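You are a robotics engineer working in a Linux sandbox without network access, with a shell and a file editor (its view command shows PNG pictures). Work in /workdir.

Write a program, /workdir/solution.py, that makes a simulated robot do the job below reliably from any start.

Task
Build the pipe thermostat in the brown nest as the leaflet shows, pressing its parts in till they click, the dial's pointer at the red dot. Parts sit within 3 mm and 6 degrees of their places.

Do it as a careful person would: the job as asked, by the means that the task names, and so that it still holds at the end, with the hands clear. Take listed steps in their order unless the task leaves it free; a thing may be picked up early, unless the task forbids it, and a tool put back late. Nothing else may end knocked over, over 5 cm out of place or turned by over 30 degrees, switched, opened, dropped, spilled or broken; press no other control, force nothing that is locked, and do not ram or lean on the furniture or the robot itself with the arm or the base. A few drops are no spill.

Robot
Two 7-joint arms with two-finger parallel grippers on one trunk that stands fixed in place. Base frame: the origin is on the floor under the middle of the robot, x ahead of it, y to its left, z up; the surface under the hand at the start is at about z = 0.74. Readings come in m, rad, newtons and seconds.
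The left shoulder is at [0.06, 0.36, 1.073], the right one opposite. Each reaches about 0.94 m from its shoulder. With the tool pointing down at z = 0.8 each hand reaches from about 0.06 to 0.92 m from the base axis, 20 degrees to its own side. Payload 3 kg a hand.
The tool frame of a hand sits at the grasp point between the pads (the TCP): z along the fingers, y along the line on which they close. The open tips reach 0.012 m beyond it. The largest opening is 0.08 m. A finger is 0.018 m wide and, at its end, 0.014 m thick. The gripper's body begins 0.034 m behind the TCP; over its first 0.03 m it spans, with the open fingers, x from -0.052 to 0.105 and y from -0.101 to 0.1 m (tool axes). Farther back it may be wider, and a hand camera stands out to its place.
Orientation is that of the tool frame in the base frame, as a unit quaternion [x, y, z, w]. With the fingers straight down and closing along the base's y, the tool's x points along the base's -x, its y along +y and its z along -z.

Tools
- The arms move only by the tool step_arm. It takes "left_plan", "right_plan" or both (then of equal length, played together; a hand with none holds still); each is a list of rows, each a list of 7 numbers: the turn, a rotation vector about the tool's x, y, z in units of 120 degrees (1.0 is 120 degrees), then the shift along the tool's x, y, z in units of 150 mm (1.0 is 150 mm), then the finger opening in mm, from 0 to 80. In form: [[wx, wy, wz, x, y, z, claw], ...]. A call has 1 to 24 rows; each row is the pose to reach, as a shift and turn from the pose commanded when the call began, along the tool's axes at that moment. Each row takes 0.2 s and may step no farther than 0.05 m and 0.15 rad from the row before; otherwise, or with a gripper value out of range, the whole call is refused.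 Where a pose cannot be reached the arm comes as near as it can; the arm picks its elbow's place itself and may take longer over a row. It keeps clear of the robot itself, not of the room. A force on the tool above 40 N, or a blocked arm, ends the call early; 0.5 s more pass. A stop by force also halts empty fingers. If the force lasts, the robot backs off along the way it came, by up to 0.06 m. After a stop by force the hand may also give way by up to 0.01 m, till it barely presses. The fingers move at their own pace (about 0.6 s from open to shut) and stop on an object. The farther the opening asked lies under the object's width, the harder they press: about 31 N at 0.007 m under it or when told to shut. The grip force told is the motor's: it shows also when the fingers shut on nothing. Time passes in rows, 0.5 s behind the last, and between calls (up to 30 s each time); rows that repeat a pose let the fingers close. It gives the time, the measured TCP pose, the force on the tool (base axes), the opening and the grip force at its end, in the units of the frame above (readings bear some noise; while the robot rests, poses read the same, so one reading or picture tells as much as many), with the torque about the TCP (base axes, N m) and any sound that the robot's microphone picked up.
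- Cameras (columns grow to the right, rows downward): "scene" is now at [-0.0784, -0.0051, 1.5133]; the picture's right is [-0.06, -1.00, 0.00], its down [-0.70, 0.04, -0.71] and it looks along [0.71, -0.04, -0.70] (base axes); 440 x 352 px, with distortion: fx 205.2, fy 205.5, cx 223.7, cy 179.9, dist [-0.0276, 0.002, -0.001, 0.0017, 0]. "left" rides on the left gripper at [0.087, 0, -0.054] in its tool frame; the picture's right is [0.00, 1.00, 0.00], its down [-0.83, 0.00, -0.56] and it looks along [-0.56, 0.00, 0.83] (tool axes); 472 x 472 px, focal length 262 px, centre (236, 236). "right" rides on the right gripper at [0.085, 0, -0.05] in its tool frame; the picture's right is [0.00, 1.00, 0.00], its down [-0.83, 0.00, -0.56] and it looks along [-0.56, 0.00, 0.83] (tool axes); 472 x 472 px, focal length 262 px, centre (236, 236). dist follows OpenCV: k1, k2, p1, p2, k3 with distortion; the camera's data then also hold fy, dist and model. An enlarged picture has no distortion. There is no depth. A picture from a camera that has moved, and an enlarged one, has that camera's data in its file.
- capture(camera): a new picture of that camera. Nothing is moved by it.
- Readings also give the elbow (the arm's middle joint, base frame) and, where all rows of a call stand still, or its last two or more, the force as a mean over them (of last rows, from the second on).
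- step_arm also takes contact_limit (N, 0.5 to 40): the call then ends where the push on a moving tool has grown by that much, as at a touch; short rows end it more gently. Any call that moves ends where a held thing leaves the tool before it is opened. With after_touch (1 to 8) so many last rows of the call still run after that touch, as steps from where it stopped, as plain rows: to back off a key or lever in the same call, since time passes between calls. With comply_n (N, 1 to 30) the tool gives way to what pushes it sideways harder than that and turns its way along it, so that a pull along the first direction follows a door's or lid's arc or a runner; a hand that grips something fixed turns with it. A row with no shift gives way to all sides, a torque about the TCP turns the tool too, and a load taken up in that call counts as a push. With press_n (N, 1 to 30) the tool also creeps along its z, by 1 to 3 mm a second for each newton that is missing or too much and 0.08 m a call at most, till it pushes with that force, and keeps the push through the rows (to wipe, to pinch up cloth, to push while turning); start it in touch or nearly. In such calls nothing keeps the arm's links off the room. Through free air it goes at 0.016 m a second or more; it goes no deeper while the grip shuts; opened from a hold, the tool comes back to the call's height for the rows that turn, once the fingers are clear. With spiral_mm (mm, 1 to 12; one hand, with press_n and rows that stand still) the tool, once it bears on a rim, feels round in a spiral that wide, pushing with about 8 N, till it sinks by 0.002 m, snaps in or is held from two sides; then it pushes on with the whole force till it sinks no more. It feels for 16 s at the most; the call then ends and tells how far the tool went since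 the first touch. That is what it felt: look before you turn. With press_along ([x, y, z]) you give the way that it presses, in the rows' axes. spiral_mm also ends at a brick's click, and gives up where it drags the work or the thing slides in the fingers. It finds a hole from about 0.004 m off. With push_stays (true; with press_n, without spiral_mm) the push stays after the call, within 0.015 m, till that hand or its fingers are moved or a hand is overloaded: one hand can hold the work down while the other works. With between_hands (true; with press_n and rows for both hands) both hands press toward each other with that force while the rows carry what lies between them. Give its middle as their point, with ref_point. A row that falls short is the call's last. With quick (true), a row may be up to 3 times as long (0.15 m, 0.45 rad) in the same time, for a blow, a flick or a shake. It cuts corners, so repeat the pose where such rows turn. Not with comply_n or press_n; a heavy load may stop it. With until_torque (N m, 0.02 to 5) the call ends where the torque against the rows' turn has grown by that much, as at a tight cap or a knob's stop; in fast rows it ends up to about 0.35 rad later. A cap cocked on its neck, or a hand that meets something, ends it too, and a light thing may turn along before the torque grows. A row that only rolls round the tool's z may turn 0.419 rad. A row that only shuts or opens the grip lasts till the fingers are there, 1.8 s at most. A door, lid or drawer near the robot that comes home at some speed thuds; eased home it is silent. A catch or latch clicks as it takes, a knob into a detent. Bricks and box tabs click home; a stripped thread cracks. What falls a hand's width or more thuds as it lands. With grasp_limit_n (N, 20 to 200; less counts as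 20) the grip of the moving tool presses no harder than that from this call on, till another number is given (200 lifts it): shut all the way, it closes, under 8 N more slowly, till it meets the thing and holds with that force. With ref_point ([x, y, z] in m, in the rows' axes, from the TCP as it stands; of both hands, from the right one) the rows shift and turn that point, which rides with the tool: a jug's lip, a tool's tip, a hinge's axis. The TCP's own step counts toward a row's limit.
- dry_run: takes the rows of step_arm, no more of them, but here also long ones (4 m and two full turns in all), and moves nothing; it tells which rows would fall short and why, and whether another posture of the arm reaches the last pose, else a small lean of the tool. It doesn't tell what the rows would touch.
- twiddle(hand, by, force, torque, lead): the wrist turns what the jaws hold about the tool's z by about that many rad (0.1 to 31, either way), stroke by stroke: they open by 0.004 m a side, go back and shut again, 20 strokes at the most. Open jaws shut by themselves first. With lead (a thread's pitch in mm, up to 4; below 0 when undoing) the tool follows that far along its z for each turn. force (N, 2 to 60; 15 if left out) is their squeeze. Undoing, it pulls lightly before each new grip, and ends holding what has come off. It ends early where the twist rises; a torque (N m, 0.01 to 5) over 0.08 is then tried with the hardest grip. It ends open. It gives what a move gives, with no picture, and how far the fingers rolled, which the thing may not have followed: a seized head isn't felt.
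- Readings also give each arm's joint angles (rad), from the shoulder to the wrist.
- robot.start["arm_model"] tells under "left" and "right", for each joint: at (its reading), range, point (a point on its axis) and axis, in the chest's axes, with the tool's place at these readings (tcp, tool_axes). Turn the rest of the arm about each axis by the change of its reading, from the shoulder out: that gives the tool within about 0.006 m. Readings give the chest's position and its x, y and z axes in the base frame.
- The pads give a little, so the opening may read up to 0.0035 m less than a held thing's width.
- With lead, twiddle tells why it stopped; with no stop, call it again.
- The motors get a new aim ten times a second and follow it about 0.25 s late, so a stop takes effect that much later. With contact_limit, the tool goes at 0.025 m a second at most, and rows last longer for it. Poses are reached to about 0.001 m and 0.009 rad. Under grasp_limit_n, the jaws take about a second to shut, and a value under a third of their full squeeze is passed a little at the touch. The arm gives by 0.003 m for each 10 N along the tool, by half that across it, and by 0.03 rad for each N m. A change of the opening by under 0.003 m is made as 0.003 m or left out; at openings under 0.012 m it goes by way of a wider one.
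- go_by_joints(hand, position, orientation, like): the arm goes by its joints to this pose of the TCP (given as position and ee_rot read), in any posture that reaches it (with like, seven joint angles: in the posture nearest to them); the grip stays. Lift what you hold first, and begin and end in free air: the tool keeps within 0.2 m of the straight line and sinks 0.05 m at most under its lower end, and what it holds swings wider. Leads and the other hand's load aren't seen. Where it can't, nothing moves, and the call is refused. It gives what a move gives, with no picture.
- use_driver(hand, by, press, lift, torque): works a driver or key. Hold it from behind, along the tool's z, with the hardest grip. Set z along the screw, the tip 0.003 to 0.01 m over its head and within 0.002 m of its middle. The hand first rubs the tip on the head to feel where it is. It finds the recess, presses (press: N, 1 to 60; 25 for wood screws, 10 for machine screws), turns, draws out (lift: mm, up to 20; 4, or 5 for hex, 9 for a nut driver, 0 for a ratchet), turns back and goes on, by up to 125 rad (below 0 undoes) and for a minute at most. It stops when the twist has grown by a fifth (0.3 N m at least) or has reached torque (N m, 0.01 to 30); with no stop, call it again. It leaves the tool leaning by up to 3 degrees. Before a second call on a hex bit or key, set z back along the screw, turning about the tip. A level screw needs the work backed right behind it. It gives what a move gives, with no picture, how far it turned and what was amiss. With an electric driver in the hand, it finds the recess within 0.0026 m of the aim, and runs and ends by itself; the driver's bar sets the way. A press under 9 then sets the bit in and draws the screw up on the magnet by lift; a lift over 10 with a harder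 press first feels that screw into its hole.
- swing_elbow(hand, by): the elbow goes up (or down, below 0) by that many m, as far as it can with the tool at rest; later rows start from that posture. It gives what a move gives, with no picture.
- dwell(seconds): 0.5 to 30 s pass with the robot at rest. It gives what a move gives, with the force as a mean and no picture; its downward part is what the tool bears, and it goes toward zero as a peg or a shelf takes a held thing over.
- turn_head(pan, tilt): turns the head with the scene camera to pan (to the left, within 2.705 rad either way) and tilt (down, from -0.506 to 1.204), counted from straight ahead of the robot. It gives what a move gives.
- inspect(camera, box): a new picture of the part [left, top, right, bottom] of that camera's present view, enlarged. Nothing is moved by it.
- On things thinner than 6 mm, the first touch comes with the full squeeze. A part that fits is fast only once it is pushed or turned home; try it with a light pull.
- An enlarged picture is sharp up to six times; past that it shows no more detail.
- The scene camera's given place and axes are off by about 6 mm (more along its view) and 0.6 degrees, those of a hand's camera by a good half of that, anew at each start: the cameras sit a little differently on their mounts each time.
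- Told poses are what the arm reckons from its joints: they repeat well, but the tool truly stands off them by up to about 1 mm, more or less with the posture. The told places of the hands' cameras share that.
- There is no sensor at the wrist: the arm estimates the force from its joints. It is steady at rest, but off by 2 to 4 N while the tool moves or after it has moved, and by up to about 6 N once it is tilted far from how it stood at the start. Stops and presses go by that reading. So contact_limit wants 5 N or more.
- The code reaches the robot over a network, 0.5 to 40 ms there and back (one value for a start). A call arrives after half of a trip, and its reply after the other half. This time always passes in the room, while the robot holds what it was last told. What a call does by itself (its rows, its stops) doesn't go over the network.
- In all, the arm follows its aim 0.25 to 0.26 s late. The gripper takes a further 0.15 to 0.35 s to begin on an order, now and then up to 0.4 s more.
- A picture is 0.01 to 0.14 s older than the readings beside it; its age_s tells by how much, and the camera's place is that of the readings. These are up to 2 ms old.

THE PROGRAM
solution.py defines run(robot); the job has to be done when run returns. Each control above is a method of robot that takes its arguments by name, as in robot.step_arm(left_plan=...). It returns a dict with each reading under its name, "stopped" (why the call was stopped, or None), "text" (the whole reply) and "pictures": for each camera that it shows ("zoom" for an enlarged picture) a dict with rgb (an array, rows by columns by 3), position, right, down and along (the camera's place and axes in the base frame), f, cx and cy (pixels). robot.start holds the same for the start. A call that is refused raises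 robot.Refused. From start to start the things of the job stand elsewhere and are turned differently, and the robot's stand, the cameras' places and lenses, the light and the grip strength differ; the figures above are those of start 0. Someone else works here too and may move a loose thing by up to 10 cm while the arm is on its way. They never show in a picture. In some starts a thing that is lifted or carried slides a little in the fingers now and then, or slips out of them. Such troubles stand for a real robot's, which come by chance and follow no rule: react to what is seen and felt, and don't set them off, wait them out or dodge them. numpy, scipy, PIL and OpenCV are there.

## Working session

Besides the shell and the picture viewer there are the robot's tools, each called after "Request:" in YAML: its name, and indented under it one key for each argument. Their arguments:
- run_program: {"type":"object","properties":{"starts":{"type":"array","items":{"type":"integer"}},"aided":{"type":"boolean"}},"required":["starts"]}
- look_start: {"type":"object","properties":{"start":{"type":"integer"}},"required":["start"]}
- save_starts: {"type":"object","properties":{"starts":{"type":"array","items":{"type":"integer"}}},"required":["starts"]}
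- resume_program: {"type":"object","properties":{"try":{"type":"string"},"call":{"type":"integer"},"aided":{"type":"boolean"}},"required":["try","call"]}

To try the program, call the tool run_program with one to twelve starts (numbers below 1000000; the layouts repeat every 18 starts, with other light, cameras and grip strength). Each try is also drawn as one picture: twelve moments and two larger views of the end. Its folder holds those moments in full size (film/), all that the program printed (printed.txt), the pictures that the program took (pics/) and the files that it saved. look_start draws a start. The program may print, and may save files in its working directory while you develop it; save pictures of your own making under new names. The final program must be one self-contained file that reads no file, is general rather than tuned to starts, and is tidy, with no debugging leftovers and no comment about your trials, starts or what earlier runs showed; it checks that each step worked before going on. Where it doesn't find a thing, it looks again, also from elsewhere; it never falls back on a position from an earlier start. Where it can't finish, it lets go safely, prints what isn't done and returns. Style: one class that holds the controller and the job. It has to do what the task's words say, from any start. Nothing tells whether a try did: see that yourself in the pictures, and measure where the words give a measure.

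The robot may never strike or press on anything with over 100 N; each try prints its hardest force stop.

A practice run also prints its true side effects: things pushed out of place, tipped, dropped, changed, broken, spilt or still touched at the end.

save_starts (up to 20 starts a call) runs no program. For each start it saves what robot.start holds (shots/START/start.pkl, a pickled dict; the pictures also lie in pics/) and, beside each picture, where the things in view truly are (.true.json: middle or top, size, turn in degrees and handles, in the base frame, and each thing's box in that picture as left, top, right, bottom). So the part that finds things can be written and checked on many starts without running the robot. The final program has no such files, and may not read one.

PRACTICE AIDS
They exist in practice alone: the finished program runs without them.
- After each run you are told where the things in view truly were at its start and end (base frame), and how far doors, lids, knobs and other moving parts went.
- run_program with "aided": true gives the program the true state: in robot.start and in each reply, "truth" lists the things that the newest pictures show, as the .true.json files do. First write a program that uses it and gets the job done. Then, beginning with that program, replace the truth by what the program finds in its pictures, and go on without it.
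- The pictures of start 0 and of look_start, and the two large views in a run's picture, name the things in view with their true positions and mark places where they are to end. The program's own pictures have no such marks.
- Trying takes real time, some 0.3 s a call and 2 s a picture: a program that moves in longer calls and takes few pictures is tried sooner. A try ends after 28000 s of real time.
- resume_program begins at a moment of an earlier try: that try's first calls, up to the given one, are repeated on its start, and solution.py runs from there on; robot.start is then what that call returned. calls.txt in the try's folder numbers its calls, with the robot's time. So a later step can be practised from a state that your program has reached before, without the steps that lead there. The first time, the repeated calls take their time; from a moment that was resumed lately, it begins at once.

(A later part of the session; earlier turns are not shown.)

```bash
cd /workdir && sed -n 560,1080p solution.py
```

```text
        crease = ~flat & (np.minimum(first, second) > 0.05) & ((form.first * form.second).sum(1) < 0.8)
        chosen = np.flatnonzero(rim | crease | flat & (first > 0.2))
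        points, across = self.edge_points(form, place, eye, chosen)
        pixels = project(view, points)
        distance = np.linalg.norm(points - eye, axis=1)
        things = [(form, place), *others]
        inner = cast(things, eye, points - 0.3 * MM * across)[0]
        outer, behind = cast(things, eye, points + 0.6 * MM * across)
        floor = (eye[2] - TABLE_Z) / np.maximum(unit(eye - points)[:, 2], 1e-3)
        behind = np.where(flat[chosen], form.under[chosen], np.where(outer < floor, behind, form.backdrop))
        keep = ((np.minimum(inner, outer) > distance - 2.5 * MM) & (inner < distance + 8 * MM)
                & (pixels > 4).all(1) & (pixels < np.array(view.rgb.shape[1::-1]) - 5).all(1))
        normals = unit(project(view, points + 0.1 * MM * across) - pixels)
        tangents = unit(project(view, points + 0.1 * MM * form.along[chosen] @ place[:3, :3].T) - pixels)
        normals = unit(normals - tangents * (normals * tangents).sum(1, keepdims=True))
        step = np.where(crease[chosen, None], 0, TONES[behind] - TONES[form.colour[chosen]])
        return Record(chosen=chosen[keep], pixels=pixels[keep], normals=normals[keep], step=step[keep],
                      strong=np.abs(step[keep]).sum(1) > 0.1, scale=view.f / distance[keep])

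    @staticmethod
    def measure_edges(view, edges, reach):
        """Looks up to reach across each edge; gives the offset in pixels and how clear the edge is."""
        pitch = max(0.5, reach * np.median(edges.scale) / 14)
        count = max(4, int(reach * np.median(edges.scale) / pitch + 1))
        half = max(1, int(round(2.0 / pitch)))
        offsets = np.arange(-count - half - 2, count + half + 3) * pitch
        line = edges.pixels[:, None] + offsets[:, None] * edges.normals[:, None]
        sideways = edges.normals[:, None, ::-1] * (1, -1) * max(1.2, pitch)
        rgb = sum(cv2.remap(view.rgb, (line + k * sideways).astype(np.float32), None, cv2.INTER_LINEAR,
                            borderMode=cv2.BORDER_REPLICATE).astype(np.float32) for k in (-1, 0, 1)) / 3
        tone = tones(rgb)
        jump = (tone[:, 2 * half:] - tone[:, :-2 * half])[:, 2:-2]
        expected = edges.step / ((edges.step ** 2).sum(1, keepdims=True) + 1e-6)
        clear = np.where(edges.strong[:, None], np.einsum("nsc,nc->ns", jump, expected) / 0.5,
                         np.abs(jump[..., 0]) / 0.35)
        slope = np.linalg.norm(rgb[:, 2:] - rgb[:, :-2], axis=-1)[:, half - 1:len(offsets) - half - 1]
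        peak = (slope[:, 2:-2] >= slope[:, 1:-3]) & (slope[:, 2:-2] >= slope[:, 3:-1])
        merit = np.tanh(np.maximum(clear, 0)) * peak * np.exp(-0.8 * (np.arange(-count, count + 1) / count) ** 2)
        best, rows = merit.argmax(1), np.arange(len(rgb))
        window = slope[rows[:, None], best[:, None] + np.arange(5)]
        window = (window - 0.7 * window.min(1, keepdims=True)) ** 2 + 1e-6
        offset = (best - count + window @ np.arange(-2, 3) / window.sum(1)) * pitch
        return offset, np.clip(clear[rows, best], 0, 1) * peak[rows, best]

    def fit(self, form, place, views, axes, spread, others=(), reaches=(2.5, 1.5, 0.8, 0.5, 0.5), prior=None):
        """Moves a shape onto its edges in the views, held to a prior pose by a spread along the axes."""
        frame = pose(moved(place, form.middle), axes)
        start = place if prior is None else prior
        state = twist(inverse(frame) @ place @ inverse(start) @ frame)
        stiffness = np.diag(1 / np.square(spread))
        for reach in reaches:
            rows = []
            for view in views:
                edges = self.visible_edges(form, place, view, others)
                if len(edges.chosen) < 8:
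                    continue
                offset, clear = self.measure_edges(view, edges, reach * MM)
                points = self.edge_points(form, place, view.pose[:3, 3], edges.chosen)[0]
                nudges = [frame @ pose(d[:3], d[3:]) @ inverse(frame) for d in np.eye(6) * 1e-5]
                slopes = np.stack([((project(view, moved(nudge, points)) - edges.pixels) * edges.normals).sum(1)
                                   for nudge in nudges], 1) * 1e5 / edges.scale[:, None]
                rows.append((slopes, offset / edges.scale, clear, np.maximum(0.4 * MM, 1.2 / edges.scale), edges.strong,
                             form.under[edges.chosen] >= 0))
            if not rows:
                return Record(place=place, support=0.0, seen=0, evidence=0.0)
            slopes, misses, clear, band, strong, marks = map(np.concatenate, zip(*rows))
            weights = clear ** 2 * np.where(strong, 1, 0.25)
            weights *= 25 * len(views) / max(weights.sum(), 25) / (0.15 * MM) ** 2
            change = np.zeros(6)
            for width in (1.0, 0.6, 0.4, 0.3):
                robust = weights / (1 + ((misses - slopes @ change) / (width * reach * MM)) ** 2) ** 2
                change = np.linalg.solve(slopes.T @ (robust[:, None] * slopes) + stiffness,
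                                         slopes.T @ (robust * misses) - stiffness @ state)
            state = state + change
            place = frame @ pose(state[:3], state[3:]) @ inverse(frame) @ start
        met = clear * (np.abs(misses - slopes @ change) < band)
        doubt = min(0.6 + met[marks].mean(), 1.0) if marks.sum() > 20 else 1.0
        return Record(place=place, support=doubt * met[strong].sum() / max(strong.sum(), 1), seen=int(strong.sum()),
                      evidence=(met - np.where(strong & ~marks, 0.45, 0.3)).sum())

    def search(self, form, places, view, radius, others=(), keep=4):
        """Slides each of the places across the picture by up to radius; gives those that match best."""
        middle = moved(places[0], form.middle)
        scale = view.f / np.linalg.norm(middle - view.pose[:3, 3])
        shrink = min(1.0, 1 / (scale * max(0.6 * MM, form.radius / 45, radius / 40)))
        small = cv2.resize(view.rgb, None, fx=shrink, fy=shrink, interpolation=cv2.INTER_AREA)
        span = int(radius * scale * shrink) + 1
        tone = np.pad(tones(cv2.GaussianBlur(small.astype(np.float32), (0, 0), 0.7)),
                      ((span + 2,) * 2, (span + 2,) * 2, (0, 0)), mode="edge")
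        rightward, downward = (np.gradient(tone, axis=axis) * 3 for axis in (1, 0))
        maps, found = {}, []
        for place in places:
            edges = self.visible_edges(form, place, view, others)
            strong = np.flatnonzero(edges.strong)
            strong = strong[::len(strong) // 150 + 1]
            total = np.zeros((2 * span + 1,) * 2, np.float32)
            for k in strong:
                way = int(round(np.arctan2(edges.normals[k, 1], edges.normals[k, 0]) * 8 / np.pi)) % 16
                key = (way, *edges.step[k])
                if key not in maps:
                    jump = rightward * np.cos(way * np.pi / 8) + downward * np.sin(way * np.pi / 8)
                    match = jump @ edges.step[k] / (edges.step[k] @ edges.step[k])
                    maps[key] = np.clip(match / 0.5 - 0.1, 0, 1).astype(np.float32)
                u, v = ((edges.pixels[k] + 0.5) * shrink).astype(int) + 2
                total += maps[key][v:v + 2 * span + 1, u:u + 2 * span + 1]
            if len(strong) > 15:
                v, u = np.unravel_index(total.argmax(), total.shape)
                middle = moved(place, form.middle)
                there = on_level(view, project(view, middle) + (np.array([u, v]) - span) / shrink, middle[2])
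                found.append((total[v, u] / len(strong), pose(there - middle) @ place))
        best = []
        for _, place in sorted(found, key=lambda item: -item[0]):
            if len(best) < keep and all(np.linalg.norm(twist(inverse(b) @ place)[3:]) > 20 * DEG for b in best):
                best.append(place)
        return best

    @staticmethod
    def likeness(view, others):
        """A coarse view that tells for each colour how much better it explains a pixel than the known things do."""
        small = cv2.resize(view.rgb, None, fx=0.25, fy=0.25, interpolation=cv2.INTER_AREA)
        coarse = Record(pose=view.pose, f=view.f / 4, centre=(view.centre + 0.5) / 4 + 0.5)
        pixels = np.moveaxis(np.mgrid[1:len(small) + 1, 1:len(small) + 1][::-1], 0, -1)
        depth, colour = cast(others, view.pose[:3, 3], on_level(coarse, pixels, TABLE_Z).reshape(-1, 3))
        tone, colour = (tones(small) - view.tint) / TONE_SPREAD, colour.reshape(len(small), -1)
        palette = TONES / TONE_SPREAD
        expected = palette[colour]
        for k in np.unique(colour):  # known things show in this light as most of their pixels do
            usual = np.median(tone[colour == k], axis=0)
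            if np.linalg.norm(usual - palette[k]) < 2.5:
                expected[colour == k] = usual
        misfit = np.linalg.norm(tone - palette[:, None, None], axis=-1).clip(1, 3)
        gain = np.linalg.norm(tone - expected, axis=-1).clip(1, 3) - misfit
        coarse.gain, coarse.depth = np.pad(gain, ((0, 0), (1, 1), (1, 1))), np.pad(depth.reshape(len(small), -1), 1)
        return coarse

    def overlap(self, form, place, coarse_views, shifts):
        """The place shifted to where the shape's colours explain the most and the least of it is buried."""
        middle, pitch = moved(place, form.middle), form.radius / 8
        points = moved(place, form.points[::len(form.points) // 40]) + shifts[:, None]
        total = -150.0 * len(coarse_views) * (points[..., 2] + pitch < self.heights.known[cells(points)]).mean(1)
        for view in coarse_views:
            eye = view.pose[:3, 3]
            targets = middle + pitch * lattice(8, 8, 0) @ view.pose[:3, :3].T
            depth, colour = cast([(form, place)], eye, targets)
            hit = np.isfinite(depth)
            points = eye + unit(targets[hit] - eye) * depth[hit, None] + shifts[:, None]
            u, v = np.moveaxis(project(view, points).round().clip(0, len(view.depth) - 1).astype(int), -1, 0)
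            shown = np.linalg.norm(points - eye, axis=-1) < view.depth[v, u] + pitch
            total += (view.gain[colour[hit], v, u] * shown * (points[..., 2] > TABLE_Z - pitch)).sum(1)
        return Record(place=pose(shifts[total.argmax()]) @ place, gain=total.max())

    # --------------------------------------------------------------------------- kinematics

    def forward(self, hand, joints):
        """Tool poses, joint points and joint axes for rows of joint angles."""
        model = self.robot.start["arm_model"][hand]
        chest = np.array(self.robot.start["chest position"])
        turn, shift = np.tile(np.eye(3), (len(joints), 1, 1)), np.zeros((len(joints), 3))
        points, axes = [], []
        for k, (point, axis) in enumerate(zip(np.array(model["point"]) + chest, unit(np.array(model["axis"])))):
            points.append(turn @ point + shift)
            axes.append(turn @ axis)
            turn = turn @ Rotation.from_rotvec(np.outer(joints[:, k] - model["at"][k], axis)).as_matrix()
            shift = points[-1] - turn @ point
        tools = np.tile(np.eye(4), (len(joints), 1, 1))
        tools[:, :3, :3] = turn @ Rotation.from_matrix(np.transpose(model["tool_axes"])).as_matrix()
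        tools[:, :3, 3] = turn @ (model["tcp"] + chest) + shift
        return tools, np.stack(points, 1), np.stack(axes, 1)

    def postures(self, hand, tools, room):
        """Joint angles with the elbow upright for each tool pose, and whether each joint has so much room there."""
        tools = np.reshape(tools, (-1, 4, 4))
        limits = np.array(self.robot.start["arm_model"][hand]["range"])
        limits[3, 0], limits[4], limits[5, 0] = STRETCHED, (-1.8, 1.8), 0.05  # keep off the singular postures
        side = 1 if hand == "right" else -1
        bearing = np.arctan2(*(tools[:, :2, 3] - self.shoulder[hand]).T[::-1])
        joints = np.tile([0, 0.8, 0, 1.5, 0, 0.9, 0], (len(tools), 1))
        joints[:, 0] = side * bearing
        joints[:, 6] = side * (bearing - np.arctan2(-tools[:, 0, 1], tools[:, 1, 1]))
        for _ in range(22):
            now, points, axes = self.forward(hand, joints)
            askew = Rotation.from_matrix(tools[:, :3, :3] @ now[:, :3, :3].transpose(0, 2, 1)).as_rotvec()
            miss = np.c_[tools[:, :3, 3] - now[:, :3, 3], 0.3 * askew]
            slope = np.concatenate([np.cross(axes, now[:, None, :3, 3] - points), 0.3 * axes], 2)
            slope[:, 2] = 0
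            damped = slope @ slope.transpose(0, 2, 1) + 1e-4 * np.eye(7)
            change = np.linalg.solve(damped, slope @ miss[..., None])[..., 0]
            joints += change * 0.4 / np.maximum(np.abs(change).max(1, keepdims=True), 0.4)
            joints[:, 3] = np.maximum(joints[:, 3], STRETCHED + 0.05)
        joints[:, 6] = (joints[:, 6] - limits[6].mean() + np.pi) % (2 * np.pi) + limits[6].mean() - np.pi
        inside = ((joints > limits[:, 0] + room) & (joints < limits[:, 1] - room)).all(1)
        return joints, inside & (np.linalg.norm(miss, axis=1) < 0.5 * MM)

    # ------------------------------------------------------------------------------- moving

    def tool(self, hand):
        """The measured pose of a hand's tool."""
        return pose(self.state[hand + "_position"], Rotation.from_quat(self.state[hand + "_ee_rot"]).as_matrix())

    def joints(self, hand):
        return np.array(self.state[hand + "_joint angles"])

    def width(self, hand):
        return self.state[hand + "_gripper_width"]

    def loaded(self):
        """Whether anything is left between the pads that picked a part."""
        return self.load is not None and self.width(self.load.hand) > 2 * MM

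    def holding(self):
        """Whether the pads are as far apart as the picked part is wide."""
        return self.load is not None and abs(self.width(self.load.hand) - self.load.width) < 3 * MM

    def play(self, hand, targets, **options):
        """Moves the tool through up to 24 poses; tells whether it got to the last."""
        rows = []
        for target in targets:
            step = twist(inverse(self.aim[hand]) @ target)
            rows.append([*(step[3:] / (120 * DEG)), *(step[:3] / 0.15), self.opening[hand] / MM])
        reply = self.robot.step_arm(**{hand + "_plan": np.array(rows).tolist()}, **options)
        self.state.update(reply)
        self.clicked |= "snap" in str(reply.get("heard")) or "click" in str(reply.get("heard"))
        drifted = "press_n" in options or "comply_n" in options
        arrived = not reply["stopped"] and "out of reach" not in reply["text"]
        self.aim[hand] = targets[-1] if arrived and not drifted else self.tool(hand)
        return arrived

    def slide(self, hand, target, pace, **options):
        """Moves the tool along a straight line, by pace a row at most."""
        while True:
            start = self.aim[hand]
            step = twist(inverse(start) @ target)
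< truncated lines 233-264 >
...rget, joints):
        """One move by the joints; tells whether the tool arrived."""
        try:
            reply = self.robot.go_by_joints(hand=hand, position=target[:3, 3].tolist(), like=joints.tolist(),
                                            orientation=Rotation.from_matrix(target[:3, :3]).as_quat().tolist())
        except self.robot.Refused:
            self.state["stopped"] = None
            return False
        self.state.update(reply)
        arrived = not reply["stopped"] and np.linalg.norm(self.tool(hand)[:3, 3] - target[:3, 3]) < 3 * MM
        self.aim[hand] = target if arrived else self.tool(hand)
        return arrived

    # ----------------------------------------------------------------------------- pictures

    def as_view(self, hand, picture):
        """A picture with the pose that the camera has on the tool."""
        return Record(rgb=np.ascontiguousarray(picture["rgb"]), pose=self.tool(hand) @ self.lens[hand].on_tool,
                      f=picture["f"], centre=np.array([picture["cx"], picture["cy"]]) - 0.5, tint=self.lens[hand].tint)

    def capture(self, hand):
        return self.as_view(hand, self.robot.capture(camera=hand)["pictures"][hand])

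    def photograph(self, hand, point, radius):
        """An enlarged picture of the ball round a point."""
        lens = self.lens[hand]
        view = Record(pose=self.tool(hand) @ lens.on_tool, f=lens.f, centre=lens.centre)
        half = int(np.clip(lens.f * radius / moved(inverse(view.pose), point)[2], lens.size / 12, lens.size / 2))
        u, v = np.clip(project(view, point), half, lens.size - half).astype(int)
        reply = self.robot.inspect(camera=hand, box=[int(k) for k in (u - half, v - half, u + half, v + half)])
        return self.as_view(hand, reply["pictures"]["zoom"])

    # ------------------------------------------------------------------------ keeping clear

    def things(self, without=None):
        """Shapes and poses of all that is known to stand on the bench."""
        return [(known.form, known.place) for known in (self.nest, self.leaflet, *self.parts)
                if known.place is not None and known is not without]

    def fingers(self, hand):
        return finger_shape(self.width(hand)), self.tool(hand)

    def chart(self, without=None):
        """Draws the map of heights, and widens it by the room that each part of the robot needs."""
        known = np.full(MAP_SIZE, TABLE_Z, np.float32)
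        solids = [moved(place, body.corners) for form, place in self.things(without) for body in form.bodies]
        for corners in sorted(solids, key=lambda solid: solid[:, 2].max()):
            outline = cv2.convexHull(np.stack(cells(corners)[::-1], -1))
            cv2.fillConvexPoly(known, outline, float(corners[:, 2].max()))
        heights = np.maximum(known, np.float32(TABLE_Z + self.clutter_height) * (self.ground == CLUTTER))
        self.wall = 0.54 if self.nest.place is None else self.nest.place[1, 3] + WALL_FROM_NEST
        heights[:, cells(Y * self.wall)[1]:] = 2.0
        self.heights = Record(known=known, plain=heights, fine=widened(heights, 1) + 0.8 * MM,
                              coarse=widened(heights, 5) + 2.5 * MM, transit=widened(heights, 14) + 12 * MM,
                              arm=cv2.dilate(heights, np.ones((111, 111), np.uint8)) + 0.06)

    @staticmethod
    def above(heights, tools, points):
        """For each tool pose, whether all of its points are over these heights."""
        free = np.zeros(len(tools), bool)
        for k in range(0, len(tools), 2000):
            at = carried(tools[k:k + 2000].astype(np.float32), points.astype(np.float32))
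            free[k:k + 2000] = (at[..., 2] > heights[cells(at)]).all(1)
        return free

    def hand_clear(self, tools, points):
        free = self.above(self.heights.coarse, tools, points.coarse)
        free[free] = self.above(self.heights.fine, tools[free], points.fine)
        return free

    def arm_clear(self, hand, joints):
        tools, points, _ = self.forward(hand, joints)
        elbow, wrist, flange = points[:, 3], points[:, 4], points[:, 6]
        links = np.stack([elbow, (elbow + wrist) / 2, wrist, flange, flange - 0.11 * tools[:, :3, 2]], 1)
        return (links[..., 2] > self.heights.arm[cells(links)]).all(1) & (links[:, :3, 1].max(1) < self.wall - 0.125)

    def route(self, hand, target, rise, back):
        """Stops and postures of a way that rises and draws back by so much, or None if it is not clear."""
        ends = (self.aim[hand], target)
        stops = [pose([*(back * unit(self.shoulder[hand] - end[:2, 3])), rise]) @ end for end in ends if rise]
        stops.append(target)
        joints, reachable = self.postures(hand, stops, room=0.06)
        legs = list(zip([self.joints(hand), *joints], joints))
        path = np.vstack([np.linspace(a, b, 3 + int(np.abs(b - a).max() / 0.025)) for a, b in legs])
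        tools = self.forward(hand, path)[0]
        points = hand_points(self.width(hand) / MM, 0)
        if self.load is not None and self.load.hand == hand:
            points.fine = np.vstack([points.fine, moved(self.load.pose, self.load.part.form.points[::4])])
        at_end = np.min([np.abs(tools - end)[:, :3].max((1, 2)) for end in ends], axis=0) < 0.04
        roomy = self.above(self.heights.transit, tools, np.vstack([points.fine, points.coarse]))
        clear = (roomy | at_end & self.hand_clear(tools, points)) & self.arm_clear(hand, path)
        if not (reachable[-1] and clear.all()):
            return None
        route = []
        for (a, b), stop in zip(legs, stops):
            between = np.linspace(a, b, 2 + int(np.abs(b - a).max() / 2.4))[1:]
            route += zip([*self.forward(hand, between)[0][:-1], stop], between)
        return route

    def travel(self, hand, target):
        """Takes the tool to a pose through free air, by the lowest way that is clear; tells whether it got there."""
        for _ in range(4):
            for rise, back in WAYS:
                route = self.route(hand, target, rise, back)
                if route is not None and all(self.swing(hand, stop, posture) for stop, posture in route):
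                    return True
                if route is not None and self.state["stopped"]:
                    return False
            if self.route(hand, self.aim[hand], 0, 0) is not None:
                break
            inward = 0.05 * unit(OPEN_AIR - self.aim[hand][:2, 3])  # no way leads on from so cramped a place
            self.slide(hand, pose([*inward, 0.03]) @ self.aim[hand], 0.005, contact_limit=8)
        return False

    def park(self, hand):
        parked = pose([0.4, self.shoulder[hand][1], 1.0]) @ upright()
        if not np.allclose(self.aim[hand], parked, atol=0.02):
            self.travel(hand, parked)

    def use(self, hand):
        """Gets the other hand out of the way."""
        self.park(HANDS[1 - HANDS.index(hand)])

    def go_to(self, hand, x, y, z, yaw):
        """Takes a hand to a place from which its camera looks over the bench."""
        self.use(hand)
        return self.travel(hand, pose([x, y, z]) @ upright(yaw * DEG, 5 * DEG))

    # ----------------------------------------------------------------------- finding things

    def calibrate(self, hand):
        """Finds how the camera truly sits from how it sees the open pads; tells whether they showed clearly."""
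        self.set_fingers(hand, 0.08)
        form, tool = self.fingers(hand)
        view = self.capture(hand)
        depths = (np.arange(-18, 19, 6)[:, None] + (-2, 0, 2)) * MM
        guesses = [self.search(form, [pose(view.pose[:3, 2] * depth) @ tool for depth in row], view, 0.014)[0]
                   for row in depths]
        views = [self.photograph(hand, moved(tool, [0, side * 0.045, 0.003]), 0.03) for side in SIDES]
        found = max((self.fit(form, guess, views, tool[:3, :3], [0.006] * 3 + [0.008] * 3, prior=tool,
                              reaches=(2.5, 2.5, 1.5, 1.5, 1, 1, 0.6, 0.4, 0.3)) for guess in guesses),
                    key=lambda item: item.support)
        if found.support > 0.7:
            self.lens[hand].on_tool = inverse(found.place) @ view.pose
        return found.support > 0.7

    def recognise(self, sought, view, where, radius, others, enough=1.0):
        """The best fit of a thing that lies on the bench within radius of a point."""
        best = Record(place=None, support=0.0)
        step = np.clip(4.5 * MM / sought.form.radius, 4 * DEG, 10 * DEG)
        for turn in sought.rests if sought.near is None else sought.falls:
            if best.support > enough:
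                break
            yaws = np.arange(0, 2 * np.pi / (len(sought.alike) if abs(turn[2, 2]) > 0.9 else 1), step)
            places = [resting(sought.form, turn, where, yaw) for yaw in yaws]
            for place in self.search(sought.form, places, view, radius, others, keep=3):
                found = self.fit(sought.form, place, [view], np.eye(3), LYING, others)
                if found.seen > 20 and found.support > best.support:
                    best = found
        return best

    def find_leaflet(self, view, others):
        form, turn = self.leaflet.form, self.leaflet.rests[0]
        spread = (0.05, 0.05, 0.002, 0.002, 0.002, 0.1)
        places = [resting(form, turn, (1.0, 0.05), yaw * DEG) for yaw in range(-36, 37, 2)]
        fits = [self.fit(form, place @ pose(Y * aside), [view], np.eye(3), spread, others, (16, 12, 8, 5, 3))
                for place in self.search(form, places, view, 0.16, others, keep=2) for aside in np.arange(-3, 4) * 0.02]
        found = max(fits, key=lambda item: item.support ** 2 * item.seen, default=None)
        if found and found.support > 0.5:
            self.leaflet.place = found.place

    def front_edge(self, view):
        """How far ahead the bench begins: where the dark floor gives way to it."""
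        xs = np.arange(0.48, 0.64, 0.002)
        grid = np.stack(np.meshgrid(xs, view.pose[1, 3] + np.linspace(-0.12, 0.12, 49), TABLE_Z), -1)[:, :, 0]
        light = np.median(tones(sampled(view, grid))[..., 0], axis=0)
        return xs[np.argmax(light[2:] - light[:-2]) + 1]

    def label_side(self, view, place):
        """The nest's pose, turned so that its label is on its own -y side."""
        strip = np.array([(x, -42, 10) for x in range(-30, 31)]) * MM
        ways = [place, place @ pose(turn=Z * np.pi)]
        return max(ways, key=lambda way: sampled(view, moved(way, strip)[None])[..., 2].mean())

    def name_blob(self, hand, view, blob, shade, hidden):
        """Looks closely at a patch that is not the bench; tells whether it showed a thing that was missing."""
        where, radius = extent(on_level(view, np.argwhere(blob)[:, ::-1], TABLE_Z + 0.01))
        cell = (moved(inverse(view.pose), where)[2] / view.f) ** 2
        likely = []
        for sought in (self.nest, *self.parts):
            size = np.sort(sought.form.high - sought.form.low)
            own = shades(TONES[sought.form.body_colours[0]] - TONES[0])
            if ((sought.place is None or sought.support < 0.8)
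                    and (shade[blob] == own).sum() * cell > 0.3 * size[0] * size[1]
                    and 0.55 * sought.form.radius < radius < sought.form.radius + 0.06):
                likely.append(sought)
        if not likely or where[0] > FARTHEST:
            return False
        zoom = self.photograph(hand, where, radius + 0.015)
        others = [self.fingers(hand), *self.things()]
        fits = []
        for sought in sorted(likely, key=lambda item: abs(item.form.radius - radius)):
            leeway = max(radius - 0.7 * sought.form.radius, 0) + 0.008
            enough = 0.75 if sought.near is None else 0.9
            fits.append((sought, self.recognise(sought, zoom, where, leeway, others, enough)))
            if fits[-1][1].support > 0.75:
                break
        sought, found = max(fits, key=lambda pair: pair[1].support)
        least = 0.55 if sought.near is None else 0.72
        if found.support < least or sought.place is not None and found.support < sought.support + 0.05:
            return False
        covered = silhouette([(sought.form, found.place)], view)
        if hidden[covered].mean() > 0.06 or (shade[covered] > 0).mean() < 0.45:
            return False
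        sought.place = self.label_side(zoom, found.place) if sought is self.nest else found.place
        sought.support = found.support
        return True

    def scan(self, hand):
        """Takes a wide picture; names what it shows, and notes which cells of the bench are bare."""
        view = self.capture(hand)
        fingers = self.fingers(hand)
        size = self.lens[hand].size
        hidden = silhouette([fingers], view, 5) | ~np.pad(np.ones((size - 30, size - 8), bool), ((4, 26), (4, 4)))
        ground = on_level(view, np.moveaxis(np.mgrid[:size, :size][::-1], 0, -1), TABLE_Z)
        tone = tones(cv2.GaussianBlur(view.rgb, (0, 0), 0.6))
        central = (np.abs(ground[..., 0] - 0.72) < 0.12) & (np.abs(ground[..., 1]) < 0.5)
        table = np.median(tone[central & ~hidden], axis=0)
        self.lens[hand].tint = table - TONES[0]
        shade = shades(tone - table)
        bare = (shade == 0) & ~hidden
        if self.front is None:
            self.front = self.front_edge(view)
        bench = (ground[..., 0] > self.front + 0.005) & (ground[..., 0] < 1.05) & (np.abs(ground[..., 1]) < 0.75)
        if self.leaflet.place is None:
            self.find_leaflet(view, [fingers])
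        for part in self.parts:
            if part.place is not None and not part.home:
                covered = silhouette([(part.form, part.place)], view)
                if (covered & bare).sum() > 0.7 * covered.sum():
                    part.place = None
        tried = hidden | ~bench
        while blobs := patches(~bare & ~tried & ~silhouette(self.things(), view, 2)):
            if not self.name_blob(hand, view, blobs[0], shade, hidden):
                tried |= blobs[0]
                self.strays.append(extent(on_level(view, np.argwhere(blobs[0])[:, ::-1], TABLE_Z + 0.01)))
        known = silhouette(self.things(), view, 3)
        odd = cv2.morphologyEx((~bare & ~known & ~hidden).astype(np.uint8), cv2.MORPH_OPEN, np.ones((2, 2))) > 0
        verdict = np.select([hidden | ~bench, known, odd], [UNSEEN, BEHIND, CLUTTER], BARE).astype(np.uint8)
        pixels = project(view, np.insert(map_grid(), 2, TABLE_Z, axis=-1)).astype(np.float32)
        verdict = cv2.remap(verdict, pixels, None, cv2.INTER_NEAREST)
        fresh = (verdict != UNSEEN) & ((verdict != BEHIND) | (self.ground != BARE))
        self.ground[fresh] = verdict[fresh]
        self.chart()

    def survey(self, wanted, near=None):
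        """Looks over the whole bench, or near a point; from other places too while a wanted thing is missing."""
        outlooks = OUTLOOKS if near is None else sorted(OUTLOOKS, key=lambda outlook: (
```

```bash
cd /workdir && sed -n 1080,1650p solution.py
```

```text
        outlooks = OUTLOOKS if near is None else sorted(OUTLOOKS, key=lambda outlook: (
            outlook not in OUTLOOKS[:3], abs(outlook[2] - near[1])))
        self.strays = []
        for k, (hand, *spot) in enumerate(outlooks):
            if k >= (3 if near is None else 1) and all(sought.place is not None for sought in wanted):
                break
            if self.go_to(hand, *spot):
                self.set_fingers(hand, 0.014)
                self.scan(hand)
                if near is not None and wanted[0].place is None and abs(spot[1] - self.nest.place[1, 3]) < 0.2:
                    self.strays += self.spots_in_nest(hand, wanted[0])
            if near is not None and k in (1, len(outlooks) - 1) and wanted[0].place is None:
                self.hunt(wanted[0], near)
        return all(sought.place is not None for sought in wanted)

    # ---------------------------------------------------------------------- parts that fell

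    def spots_in_nest(self, hand, part):
        """The largest patches of a part's colours that the known things in and round the nest don't explain."""
        view = self.likeness(self.photograph(hand, moved(self.nest.place, [0, 0, 0.02]), 0.11), self.things())
        new = view.gain[part.form.body_colours[:2]].max(0) > 0.8
        return [extent(on_level(view, np.argwhere(patch)[:, ::-1], TABLE_Z + 0.025)) for patch in patches(new)[:3]]

    def views_round(self, where, radius):
        """Up to three close pictures of a spot from different sides."""
        hand, views = "left" if where[1] > 0.05 else "right", []
        self.use(hand)
        for yaw in (0, 75, -75, 40, -40, 120, -120):
            if len(views) < 3 and self.travel(hand, pose(where) @ upright(yaw * DEG, -8 * DEG) @ pose(-Z * 0.14)):
                views.append(self.photograph(hand, where, radius))
        return views

    def fallen_guesses(self, part, coarse_views, where, radius):
        """Unlike poses within radius of a point in which a part's colours explain the views best."""
        form, pitch = part.form, part.form.radius / 8

        def ranked(places, shifts):
            overlaps = [self.overlap(form, place, coarse_views, shifts) for place in places]
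            return sorted(overlaps, key=lambda fit: -fit.gain)

        wide = lattice(*[int(radius / pitch / 2) + 1] * 2, int(0.015 / pitch) + 1) * 2 * pitch + Z * 0.015
        where = moved(ranked(tumbles(form, where)[::67], wide)[0].place, form.centre)
        axes = slice(2 if part is self.dial or len(part.alike) > 2 else 0, 3)
        guesses = []
        fits = ranked(tumbles(form, where), lattice(2, 2, 2) * pitch)
        for fit in fits:
            if (len(guesses) < 24 and fit.gain > 0.6 * fits[0].gain
                    and all(np.abs(fit.place - guess)[:3, axes].max() > 0.45 for guess in guesses)):
                guesses.append(fit.place)
        nudges = [pose(form.centre, turn) @ pose(-form.centre) for turn in lattice(1, 1, 1) * 7 * DEG]
        return [ranked(guess @ nudges, lattice(2, 2, 2) * pitch / 2)[0].place for guess in guesses]

    def fit_fallen(self, part, views, where, radius):
        """The best fit of a part that lies any way within radius of a point, and is not inside another thing."""
        form, others = part.form, self.things(without=part)

        def fitted(guess):
            found = self.fit(form, guess, views, np.eye(3), FALLEN, others, (form.radius / MM / 10, 2.5, 1.5, 1))
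            found = self.refit(part, found.place, views, np.eye(3), FALLEN, others, (1.5, 1, 0.8, 0.5, 0.5))
            points = moved(found.place, form.points)
            sunk = [depth_in(body, moved(inverse(at), points)).max() for other, at in others for body in other.bodies]
            found.evidence *= max(TABLE_Z - points[:, 2].min(), *sunk) < 4.4 * MM
            return found

        guesses = self.fallen_guesses(part, [self.likeness(view, others) for view in views], where, radius)
        best = max(map(fitted, [self.seat(part), *guesses]), key=lambda fit: fit.evidence)
        flips = [best.place @ pose(form.middle, axis * np.pi) @ pose(-form.middle) for axis in (X, Y, Z)]
        return max(best, *map(fitted, flips), key=lambda fit: fit.evidence)

    def hunt(self, part, near):
        """Looks for a part that lies any way, on the bench or in the nest, at the spots where something new shows."""
        spots = [spot for spot in self.strays if spot[0][0] < FARTHEST and np.linalg.norm(spot[0][:2] - near[:2]) < 0.3]
        spots.sort(key=lambda spot: np.linalg.norm(spot[0][:2] - near[:2]) + abs(spot[1] - part.form.radius))
        spots.insert(2, (moved(self.seat(part), part.form.centre), part.form.radius))
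        fits = []
        while spots and len(fits) < 3 and not any(fit.evidence > 0 and fit.support > 0.6 for fit in fits):
            where, radius = spots[0]
            leeway = min(abs(radius - 0.8 * part.form.radius) + 0.012, 0.07)
            spots = [spot for spot in spots if np.linalg.norm(spot[0][:2] - where[:2]) > 0.7 * leeway]
            views = self.views_round(where, part.form.radius + leeway)
            if views:
                fits.append(self.fit_fallen(part, views, where, leeway))
        best = max(fits, key=lambda fit: fit.evidence, default=None)
        if best and best.evidence > 0 and best.support > 0.4:
            part.place, part.support = best.place, best.support
            apart = np.linalg.norm(map_grid() - moved(part.place, part.form.middle)[:2], axis=-1)
            self.ground[(apart < part.form.radius + 0.04) & (self.ground == CLUTTER)] = BEHIND

    # ----------------------------------------------------------------------------- planning

    def seat(self, part):
        return (self.nest.place if self.frame is None else self.frame) @ part.seat

    def efforts(self, tools, points, manner):
        """For each hand, what it costs to work at each tool pose; infinite where it can't."""
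        costs = np.full((len(HANDS), len(tools)), np.inf)
        tilt = np.arctan2(tools[:, 2, 0], -tools[:, 2, 2])
        chosen = np.flatnonzero((np.abs(tools[:, 2, 1]) < manner.lean) & (tilt > -40 * DEG) & (tilt < manner.tilt))
        chosen = chosen[self.hand_clear(tools[chosen], points)]
        if not len(chosen):
            return costs
        cramped = ~self.above(self.heights.coarse, tools[chosen], np.vstack([points.fine, points.coarse + Z * 0.002]))
        shallow = ~self.above(self.heights.fine + 2.5 * MM, tools[chosen], points.fine)
        awkward = manner.care * (tilt[chosen] ** 2 + 4 * tools[chosen, 2, 1] ** 2 + 0.15 * shallow) + 0.1 * cramped
        rounded = np.round(tools[chosen] / [0.02, 0.02, 0.02, 0.012])
        _, first, back = np.unique(rounded, axis=0, return_index=True, return_inverse=True)
        for k, hand in enumerate(HANDS):
            joints, reachable = self.postures(hand, tools[chosen[first]], room=0.1)
            strain = 2 * np.maximum(1 - joints[:, 3], 0) ** 2 + np.maximum(0.5 - joints[:, 5], 0)
            strain[~(reachable & self.arm_clear(hand, joints))] = np.inf
            costs[k, chosen] = strain[back] + awkward
        return costs

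    def free_spots(self, part):
        """A few bare spots of the bench with room for a part."""
        empty = (self.heights.plain < TABLE_Z + MM).astype(np.uint8)
        room = cv2.distanceTransform(empty, cv2.DIST_L2, 5) * MM
        bare = cv2.distanceTransform(empty & (self.ground == BARE), cv2.DIST_L2, 5) * MM
        grid = map_grid()
        merit = np.where(bare > part.form.radius + 0.025, np.minimum(room, 0.12), -np.inf)
        best = [(merit - 0.4 * np.linalg.norm(grid - (self.front + 0.08, y), axis=-1)).argmax() for y in (-0.2, 0, 0.2)]
        return [grid.reshape(-1, 2)[k] for k in set(best) if np.isfinite(merit.flat[k])]

    @staticmethod
    def bench_places(part, rests, spots):
        """The poses in which a part can be set down on these spots."""
        return [resting(part.form, turn, spot, yaw * DEG) for spot in spots for turn in rests
                for yaw in range(0, 360 // len(part.alike) if abs(turn[2, 2]) > 0.99 else 360, 30)]

    def grip_costs(self, grips, alike, places, manner):
        """Costs by place, by turn of a part's symmetry, by hand and by grip."""
        costs = []
        for group in grips:
            tools = np.array(places)[:, None, None] @ alike[:, None] @ group.poses
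            efforts = self.efforts(tools.reshape(-1, 4, 4), group.points, manner)
            costs.append(efforts.reshape(len(HANDS), *tools.shape[:3]) + group.costs / 2)
        return np.concatenate(costs, -1).transpose(1, 2, 0, 3)

    @staticmethod
    def cheapest(grips, alike, source, costs, places, remaining):
        """The move with the least cost of taking a part, leaving it at one of the places, and going on from there."""
        total = source + (costs + remaining[:, None, None]).min(0)
        if not np.isfinite(total).any():
            return None
        turn, hand, index = np.unravel_index(total.argmin(), total.shape)
        group, number = [(group, number) for group in grips for number in range(len(group.poses))][index]
        group.costs[number] += 0.5  # so that a move which leads nowhere is not tried for ever
        return Record(hand=HANDS[hand], width=group.width, opening=group.opening, points=group.points,
                      grip=alike[turn] @ group.poses[number], cost=total.min(), rough=False,
                      ends=[Record(place=place, remaining=remaining[k]) for k, place in enumerate(places)
                            if np.isfinite(costs[k, hand, index] + remaining[k])])

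    def plan(self, part, direct=True):
        """The move that begins the cheapest way to the seat, which may (or must) lead over the bench."""
        self.chart(without=part)
        places = [self.seat(part)]
        source = self.grip_costs(part.grips, part.alike, [part.place], TAKING)[0]
        costs = self.grip_costs(part.grips, part.alike, places, SEATING).min(1)
        costs[costs > 2.5] = np.inf
        if not np.isfinite(source).any():
            return self.rough_plan(part)
        roundabout = not direct or (source.min(0) + costs[0]).min() > 1
        spare = self.bench_places(part, part.rests, self.free_spots(part)) if roundabout else []
        if spare:
            costs = np.vstack([costs, self.grip_costs(part.grips, part.alike, spare, LEAVING).min(1)])
        remaining = np.r_[0, np.full(len(spare), np.inf)]
        for _ in range(3):
            onward = (costs + remaining[:, None, None]).min(0)
            remaining[1:] = 1 + (costs[1:] + onward).min((1, 2))
        remaining[0] = 0 if direct else np.inf
        return self.cheapest(part.grips, part.alike, source, costs, places + spare, remaining) or self.rough_plan(part)

    def rough_plan(self, part):
        """A move that pinches a part any way that it can and sets it down in the open, tipped up if it fell over."""
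        form, turn, alike, spots = part.form, part.place[:3, :3], part.alike[:1], self.free_spots(part)
        tips = np.array([0, -60, 60, -75, 75, -90, 90, -115, 115]) * DEG
        level = turn[:, np.abs(turn[2]).argmin()]
        moves = []
        for angle in np.arctan2(level[1], level[0]) + np.arange(12) * 15 * DEG:
            axis = turn.T @ [np.cos(angle), np.sin(angle), 0]
            if np.ptp(form.corners @ axis) > 0.07 or not spots:
                continue
            grips = grips_of(form, pinches(form, turn[2], axis), 4)
            rests = turn @ Rotation.from_rotvec(np.outer(tips, axis)).as_matrix()
            places = np.array(self.bench_places(part, rests, spots))
            source = self.grip_costs(grips, alike, [part.place], LEAVING)[0]
            if np.isfinite(source).any():
                costs = self.grip_costs(grips, alike, places, TIPPING)[:, 0]
                remaining = 1 + 2 * np.arccos(places[:, 2, 2].clip(-1, 1)) + 1.6 * np.abs(places[:, 2, 1])
                moves.append(self.cheapest(grips, alike, source, costs, places, remaining))
        move = min(filter(None, moves), key=lambda move: move.cost, default=None)
        if move is not None:
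            move.rough = True
        return move

    def leaving(self, place, loose):
        """The tool's pose that leaves the held part at a place; loose, the part may settle a little by itself."""
        load = self.load
        planned, exact = place @ load.move.grip, place @ inverse(load.pose)
        if not loose or not close(planned, exact, 6 * MM, 7 * DEG):
            return exact
        return raised(planned, max(TABLE_Z - moved(planned @ load.pose, load.part.form.corners)[:, 2].min(), 0))

    def load_efforts(self, places, loose):
        """What it costs to bring the held part to each place, given how it sits in the hand."""
        load, tools = self.load, []
        for place, slack in zip(places, loose):
            planned, tool = place @ load.move.grip, self.leaving(place, slack)
            tools.append(planned if close(planned, tool, 1.5 * MM, 2 * DEG) else raised(tool, 0.5 * MM))
        manner = TIPPING if load.move.rough else CARRYING
        return self.efforts(np.array(tools), load.move.points, manner)[HANDS.index(load.hand)]

    def destination(self):
        """Where the held part goes next: as planned, or else to any free place on the bench."""
        part, move = self.load.part, self.load.move
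        self.chart()
        rests = [self.load.origin[:3, :3]] if move.rough else part.rests
        spare = [Record(place=place, remaining=2 - place[2, 2])
                 for place in self.bench_places(part, rests, self.free_spots(part))]
        for ends in (move.ends, spare):
            ends = [Record(place=end.place @ turn, remaining=end.remaining)
                    for end in ends for turn in part.alike[:1 if move.rough else None]]
            remaining = np.array([end.remaining for end in ends])
            costs = self.load_efforts([end.place for end in ends], remaining > 0) + remaining if ends else []
            if np.isfinite(costs).any():
                return ends[np.argmin(costs)]
        return None

    def hemmed_in(self, part):
        """Whether no hand could take a part from where it lies, once the parts before it are built in."""
        if part.place is None or np.linalg.norm(part.place[:2, 3] - self.nest.place[:2, 3]) > 0.2:
            return False
        count = [other is part for other in self.parts].index(True)
        places = [other.place for other in self.parts]
        for other in self.parts[:count]:
            other.place = self.seat(other)
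        self.chart(without=part)
        for other, place in zip(self.parts, places):
            other.place = place
        return not np.isfinite(self.grip_costs(part.grips, part.alike, [part.place], LEAVING)).any()

    # ------------------------------------------------------------------------ close looks

    def refit(self, part, place, views, axes, spread, others, reaches=(2.5, 1.5, 0.8, 0.5, 0.5)):
        """Fits a part near a pose; the round dial is also tried turned, for where its pointer shows."""
< truncated lines 246-267 >
...lf.fit(part.form, overturned, [view], np.eye(3), LYING, others, (1.2, 0.8, 0.5, 0.5))
            found = other if other.support > found.support + 0.04 else found
        unmoved = close(part.place, found.place, 6 * MM, 6 * DEG)
        part.place = found.place if found.support > min(0.55, 0.7 * part.support) else None
        part.support = found.support
        return part.place is not None and unmoved

    def refit_load(self):
        """Finds how the held part sits between the pads, where it may have slid; tells whether it showed."""
        if not self.holding() or self.load.move.rough:
            return False
        load = self.load
        form, tool = load.part.form, self.tool(load.hand)
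        view = self.photograph(load.hand, moved(tool @ load.pose, form.middle), form.radius + 0.015)
        others = [self.fingers(load.hand), *self.things()]
        still = self.fit(form, tool @ load.pose, [view], tool[:3, :3], HELD, others, (0.8, 0.6, 0.5, 0.5))
        found = max(still, self.fit(form, tool @ load.pose, [view], tool[:3, :3], HELD, others),
                    key=lambda fit: fit.evidence + 12 * (fit is still))
        for doubt, gain, *grid in SLIDES:
            if found.support < doubt * load.support:
                slides = [tool @ pose([x * MM, 0, z * MM], Y * turn * DEG) @ load.pose for x, z, turn in product(*grid)]
                slides.sort(key=lambda slide: -self.fit(form, slide, [view], tool[:3, :3], SLID, others, (3,)).support)
                slid = max((self.fit(form, slide, [view], tool[:3, :3], SLID, others, (4, 2.5, 1.5, 0.8, 0.5, 0.5))
                            for slide in slides[:18]), key=lambda fit: fit.support)
                if slid.support > max(found.support + gain, 0.55) and slid.evidence > found.evidence + 12:
                    found = slid
        shows = found.support > (0.3 if found is still else 0.45)
        if shows:
            load.pose, load.support = inverse(tool) @ found.place, found.support
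        return shows

    def refit_work(self, hand):
        """Finds the nest from close by, and the shell or cover that sits in it; tells whether the nest showed."""
        nest, base, cover = self.nest, self.base, self.cover
        view = self.photograph(hand, moved(nest.place, [0, 0, 0.02]), 0.08)
        near = [self.fingers(hand)] + ([(self.load.part.form, self.tool(hand) @ self.load.pose)] if self.load else [])
        found = self.fit(nest.form, nest.place, [view], np.eye(3), FIXED, near + self.things(without=nest),
                         (4, 2.5, 1.5, 0.8, 0.5, 0.4))
        if found.support < 0.4:
            return False
        nest.place = found.place
        self.move_frame(nest.place)
        if base.home:
            shell = cover if cover.home else base
            found = self.fit(shell.form, shell.place, [view], np.eye(3), NESTED, near + self.things(without=shell),
                             (1.2, 0.8, 0.5, 0.4))
            self.move_frame(found.place @ inverse(shell.seat))
        return True

    def move_frame(self, frame):
        self.frame = frame
        for part in self.parts:
            if part.home:
                part.place = self.seat(part)

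    def lodged(self, part):
        """The turn of its symmetry with which a part sits about in its seat, or None."""
        angle = (180 if part.clicked else 10) * DEG
        return next((turn for turn in part.alike if close(self.seat(part) @ turn, part.place, 3.5 * MM, angle)), None)

    def check(self, hand, part):
        """Looks at a part that was pressed in; it is home if it clicked and sits right."""
        self.refit_work(hand)
        seat = self.seat(part)
        view = self.photograph(hand, moved(seat, part.form.middle), part.form.radius + 0.01)
        found = self.refit(part, seat, [view], np.eye(3), SEATED, [self.fingers(hand), *self.things(without=part)])
        shows = found.support > 0.35
        right = close(seat, found.place, 2.5 * MM, (2.5 if part is self.dial else 4) * DEG)
        part.place, part.near, part.support = found.place if shows else None, seat[:3, 3], found.support
        part.home = (part.clicked or part.presses > 3 or part is self.base) and right if shows else part.clicked
        self.move_frame(self.frame)

    # ----------------------------------------------------------------------------- handling

    def grasp(self, part, move):
        """Closes the fingers on a part; tells whether they hold it, and otherwise leaves them clear of it."""
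        hand = move.hand
        part.near = moved(part.place, part.form.middle)
        self.chart()
        self.use(hand)
        self.set_fingers(hand, move.opening)
        height = headroom(part.form, part.place, part.place @ move.grip)
        if not self.travel(hand, backed(part.place @ move.grip, height)) or not self.look_again(hand, part):
            return False
        origin, part.place = part.place, None
        target = origin @ move.grip
        if self.slide(hand, backed(target, height - 0.015), 0.005) and self.lower(hand, target) < 2.5 * MM:
            self.set_fingers(hand, 0)
            if self.width(hand) > move.width + 3 * MM and not move.rough:
                self.set_fingers(hand, move.opening)
                self.slide(hand, raised(self.aim[hand], 1.3 * MM), 0.002)
                self.set_fingers(hand, 0)
            if self.width(hand) > 6 * MM and (move.rough or abs(self.width(hand) - move.width) < 3 * MM):
                self.load = Record(hand=hand, part=part, move=move, origin=origin, pose=inverse(move.grip),
                                   width=self.width(hand), support=0.95)
                return True
            self.set_fingers(hand, move.opening)
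        self.lift(hand, height)
        return False

    def let_go(self):
        """Opens the fingers and draws the hand away; first backward, where a tipped part may topple toward it."""
        load, hand, self.load = self.load, self.load.hand, None
        self.ease(hand)
        self.set_fingers(hand, max(load.move.opening, min(load.width + 0.008, 0.08)))
        tool = self.aim[hand]
        height = headroom(load.part.form, tool @ load.pose, tool)
        if load.move.rough and tool[2, 2] > -0.6:
            retreats = np.array([raised(tool @ pose(-Z * k * load.part.form.radius), 0.03) for k in (1.5, 1, 0.5)])
            joints, reachable = self.postures(hand, retreats, room=0.03)
            for retreat in retreats[reachable & self.arm_clear(hand, joints)][:1]:
                self.slide(hand, retreat, 0.005, contact_limit=8)
        self.lift(hand, height)

    def put_down(self, place):
        """Sets the held part on the bench, if the way there is clear."""
        load, hand, part = self.load, self.load.hand, self.load.part
        if not self.travel(hand, raised(self.leaving(place, True), HOVER)):
            return
        seen = self.refit_load()
        if not self.holding() or not np.isfinite(self.load_efforts([place], [True])[0]):
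            return
        target = self.leaving(place, True)
        if self.lower(hand, raised(target, 0.008)) < 2 * MM and self.holding():
            self.lower(hand, raised(target, -MM), 0.002, 6)
        if not self.loaded():
            return
        seen = seen and self.holding()
        if self.tool(hand)[2, 3] - target[2, 3] < (0.007 if seen else 0.025):
            part.near = moved(target @ load.pose, part.form.middle)
            part.place, part.support = pose((part.near - moved(place, part.form.middle)) * (1, 1, 0)) @ place, 0.9
            self.let_go()
            part.place = part.place if seen else None
        else:
            cv2.circle(self.ground, [int(k) for k in cells(place[:3, 3])[::-1]], 30, CLUTTER, -1)
            self.lift(hand)

    def press_home(self, place):
        """Feeds the held part into its seat and presses it; tells whether it went all the way."""
        load, hand, part = self.load, self.load.hand, self.load.part

        def short():
            return self.holding() and (self.tool(hand) @ load.pose)[2, 3] - place[2, 3] > 3.2 * MM

        self.clicked = False
        self.slide(hand, raised(place @ inverse(load.pose), -2 * MM), 0.0015, contact_limit=6)
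        if short():
            self.push(hand, 7, 8, comply_n=2)
        if short():
            self.refit_load()
        if short():
            self.push(hand, 10, 4, spiral_mm=3)
        if self.holding() and not short():
            self.push(hand, 10 if part is self.base else 28, 12, comply_n=3)
            if not self.clicked and part is not self.base:
                self.push(hand, 30, 8, comply_n=3)
                self.play(hand, [raised(self.aim[hand], -k * MM) for k in (1, 2, 3, 3)])
        part.clicked |= self.clicked
        if part.clicked or self.holding() and not short():
            part.presses += 1
            return True
        self.ease(hand)
        return False

    def insert(self, place):
        """Takes the held part to its seat and leaves it there, if it goes in."""
        load, hand, part = self.load, self.load.hand, self.load.part
        turn = inverse(self.seat(part)) @ place
        if not self.travel(hand, raised(place @ inverse(load.pose), HOVER)):
            return
        for height in (LOW, ENTRY):
            ready = self.refit_load() and self.refit_work(hand)
            place = self.seat(part) @ turn
            if not (ready and np.isfinite(self.load_efforts([place], [False])[0])
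                    and self.lower(hand, raised(place @ inverse(load.pose), height), 0.003) < 2 * MM):
                break
        else:
            if self.press_home(place):
                part.place = place
                self.let_go()
                self.check(hand, part)
                return
        if self.loaded():
            self.lift(hand)

    def adjust(self, part, move):
        """Takes hold of a part that is in its seat, without lifting it, turns it right and presses it if need be."""
        place = self.seat(part) @ self.lodged(part)
        if self.grasp(part, move):
            origin, hand = self.load.origin, move.hand
            turn = Z * np.clip(twist(place @ inverse(origin))[5], -0.5, 0.5)
            self.slide(hand, pose(origin[:3, 3], turn) @ pose(-origin[:3, 3]) @ self.aim[hand], 0.002)
            if not part.clicked:
                self.press_home(place)
            part.place = place
            self.let_go()
            self.check(hand, part)

    def carry(self, part, move):
        """Picks a part and leaves it in its seat or on the bench, unless it gets away."""
        if not self.grasp(part, move):
            return
        part.clicked = False
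        self.lift(move.hand)
        for attempt in range(6):
            self.refit_load()
            move.ends = move.ends if attempt < 3 else []
            end = self.destination() if self.holding() else None
            if end is None:
                break
            (self.put_down if end.remaining else self.insert)(end.place)
        if self.loaded():
            self.set_aside()
        if self.load is not None:
            self.note_loss()

    def set_aside(self):
        """Lowers a part that fits nowhere or has twisted in the fingers till it touches the bench, and lets it go."""
        hand, part = self.load.hand, self.load.part
        self.play(hand, [self.aim[hand]] * 4)
        height = TABLE_Z + 0.04 + 2 * part.form.radius
        for spot in [*self.free_spots(part), part.near[:2]]:
            if not self.loaded() or self.travel(hand, pose([*spot, height], self.aim[hand][:3, :3])):
                break
        if self.loaded():
            self.lower(hand, raised(self.aim[hand], TABLE_Z - self.aim[hand][2, 3]), 0.003, 6)
            part.near = self.tool(hand)[:3, 3]
            self.let_go()

    def note_loss(self):
        """The part has left the fingers: it is somewhere below, and it may have moved its neighbours."""
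        load, self.load = self.load, None
        load.part.near = self.tool(load.hand)[:3, 3]
        self.lift(load.hand)
        for other in self.parts:
            if (not other.home and other.place is not None
                    and np.linalg.norm(other.place[:2, 3] - load.part.near[:2]) < 0.13):
                other.near, other.place = other.place[:3, 3], None

    # ------------------------------------------------------------------------------ the job

    def shift(self, part):
        """Moves a part to a free place on the bench; tells whether there was a way to try."""
        move = self.plan(part, direct=False)
        if move is not None:
            self.carry(part, move)
        return move is not None

    def make_room(self, part):
        """Clears away the nearest loose neighbour of a part that no hand can get at, or else looks anew."""
        neighbours = [(np.linalg.norm(other.place[:2, 3] - part.place[:2, 3]), k) for k, other in enumerate(self.parts)
                      if other is not part and other.place is not None and not other.home]
        if not any(distance < 0.15 and self.shift(self.parts[k]) for distance, k in sorted(neighbours)):
            self.clutter_height /= 2
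            part.near, part.place = part.place[:3, 3], None

    def install(self, part):
        """Gets one part into its seat; tells whether it is there."""
        for other in self.parts:
            for _ in range(2):
                if not other.home and other is not part and self.hemmed_in(other):
                    self.shift(other)
        for _ in range(16):
            near = self.nest.place[:3, 3] if part.near is None else part.near
            if part.place is None and not self.survey([part], near):
                return False
            lodged = part is not self.base and self.lodged(part) is not None
            afresh = lodged and part.presses == 2 and not part.clicked
            move = self.plan(part, direct=not afresh)
            if move is None:
                self.make_room(part)
            elif lodged and not afresh:
                self.adjust(part, move)
            else:
                self.carry(part, move)
            if part.home:
                return True
        return False

    def build(self):
        for hand in HANDS:
            for outlook in [None] + [outlook for outlook in OUTLOOKS if outlook[0] == hand]:
                if (outlook is None or self.go_to(*outlook)) and self.calibrate(hand):
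                    break
        self.survey([self.nest, self.leaflet, *self.parts])
        finished = self.nest.place is not None and all(self.install(part) for part in self.parts)
        self.chart()
        for hand in HANDS:
            self.park(hand)
        if finished:
            print("The thermostat is built.")
        else:
            print("Not done; not in place:", ", ".join(part.name for part in self.parts if not part.home))


def run(robot):
    ThermostatBuilder(robot).build()
```

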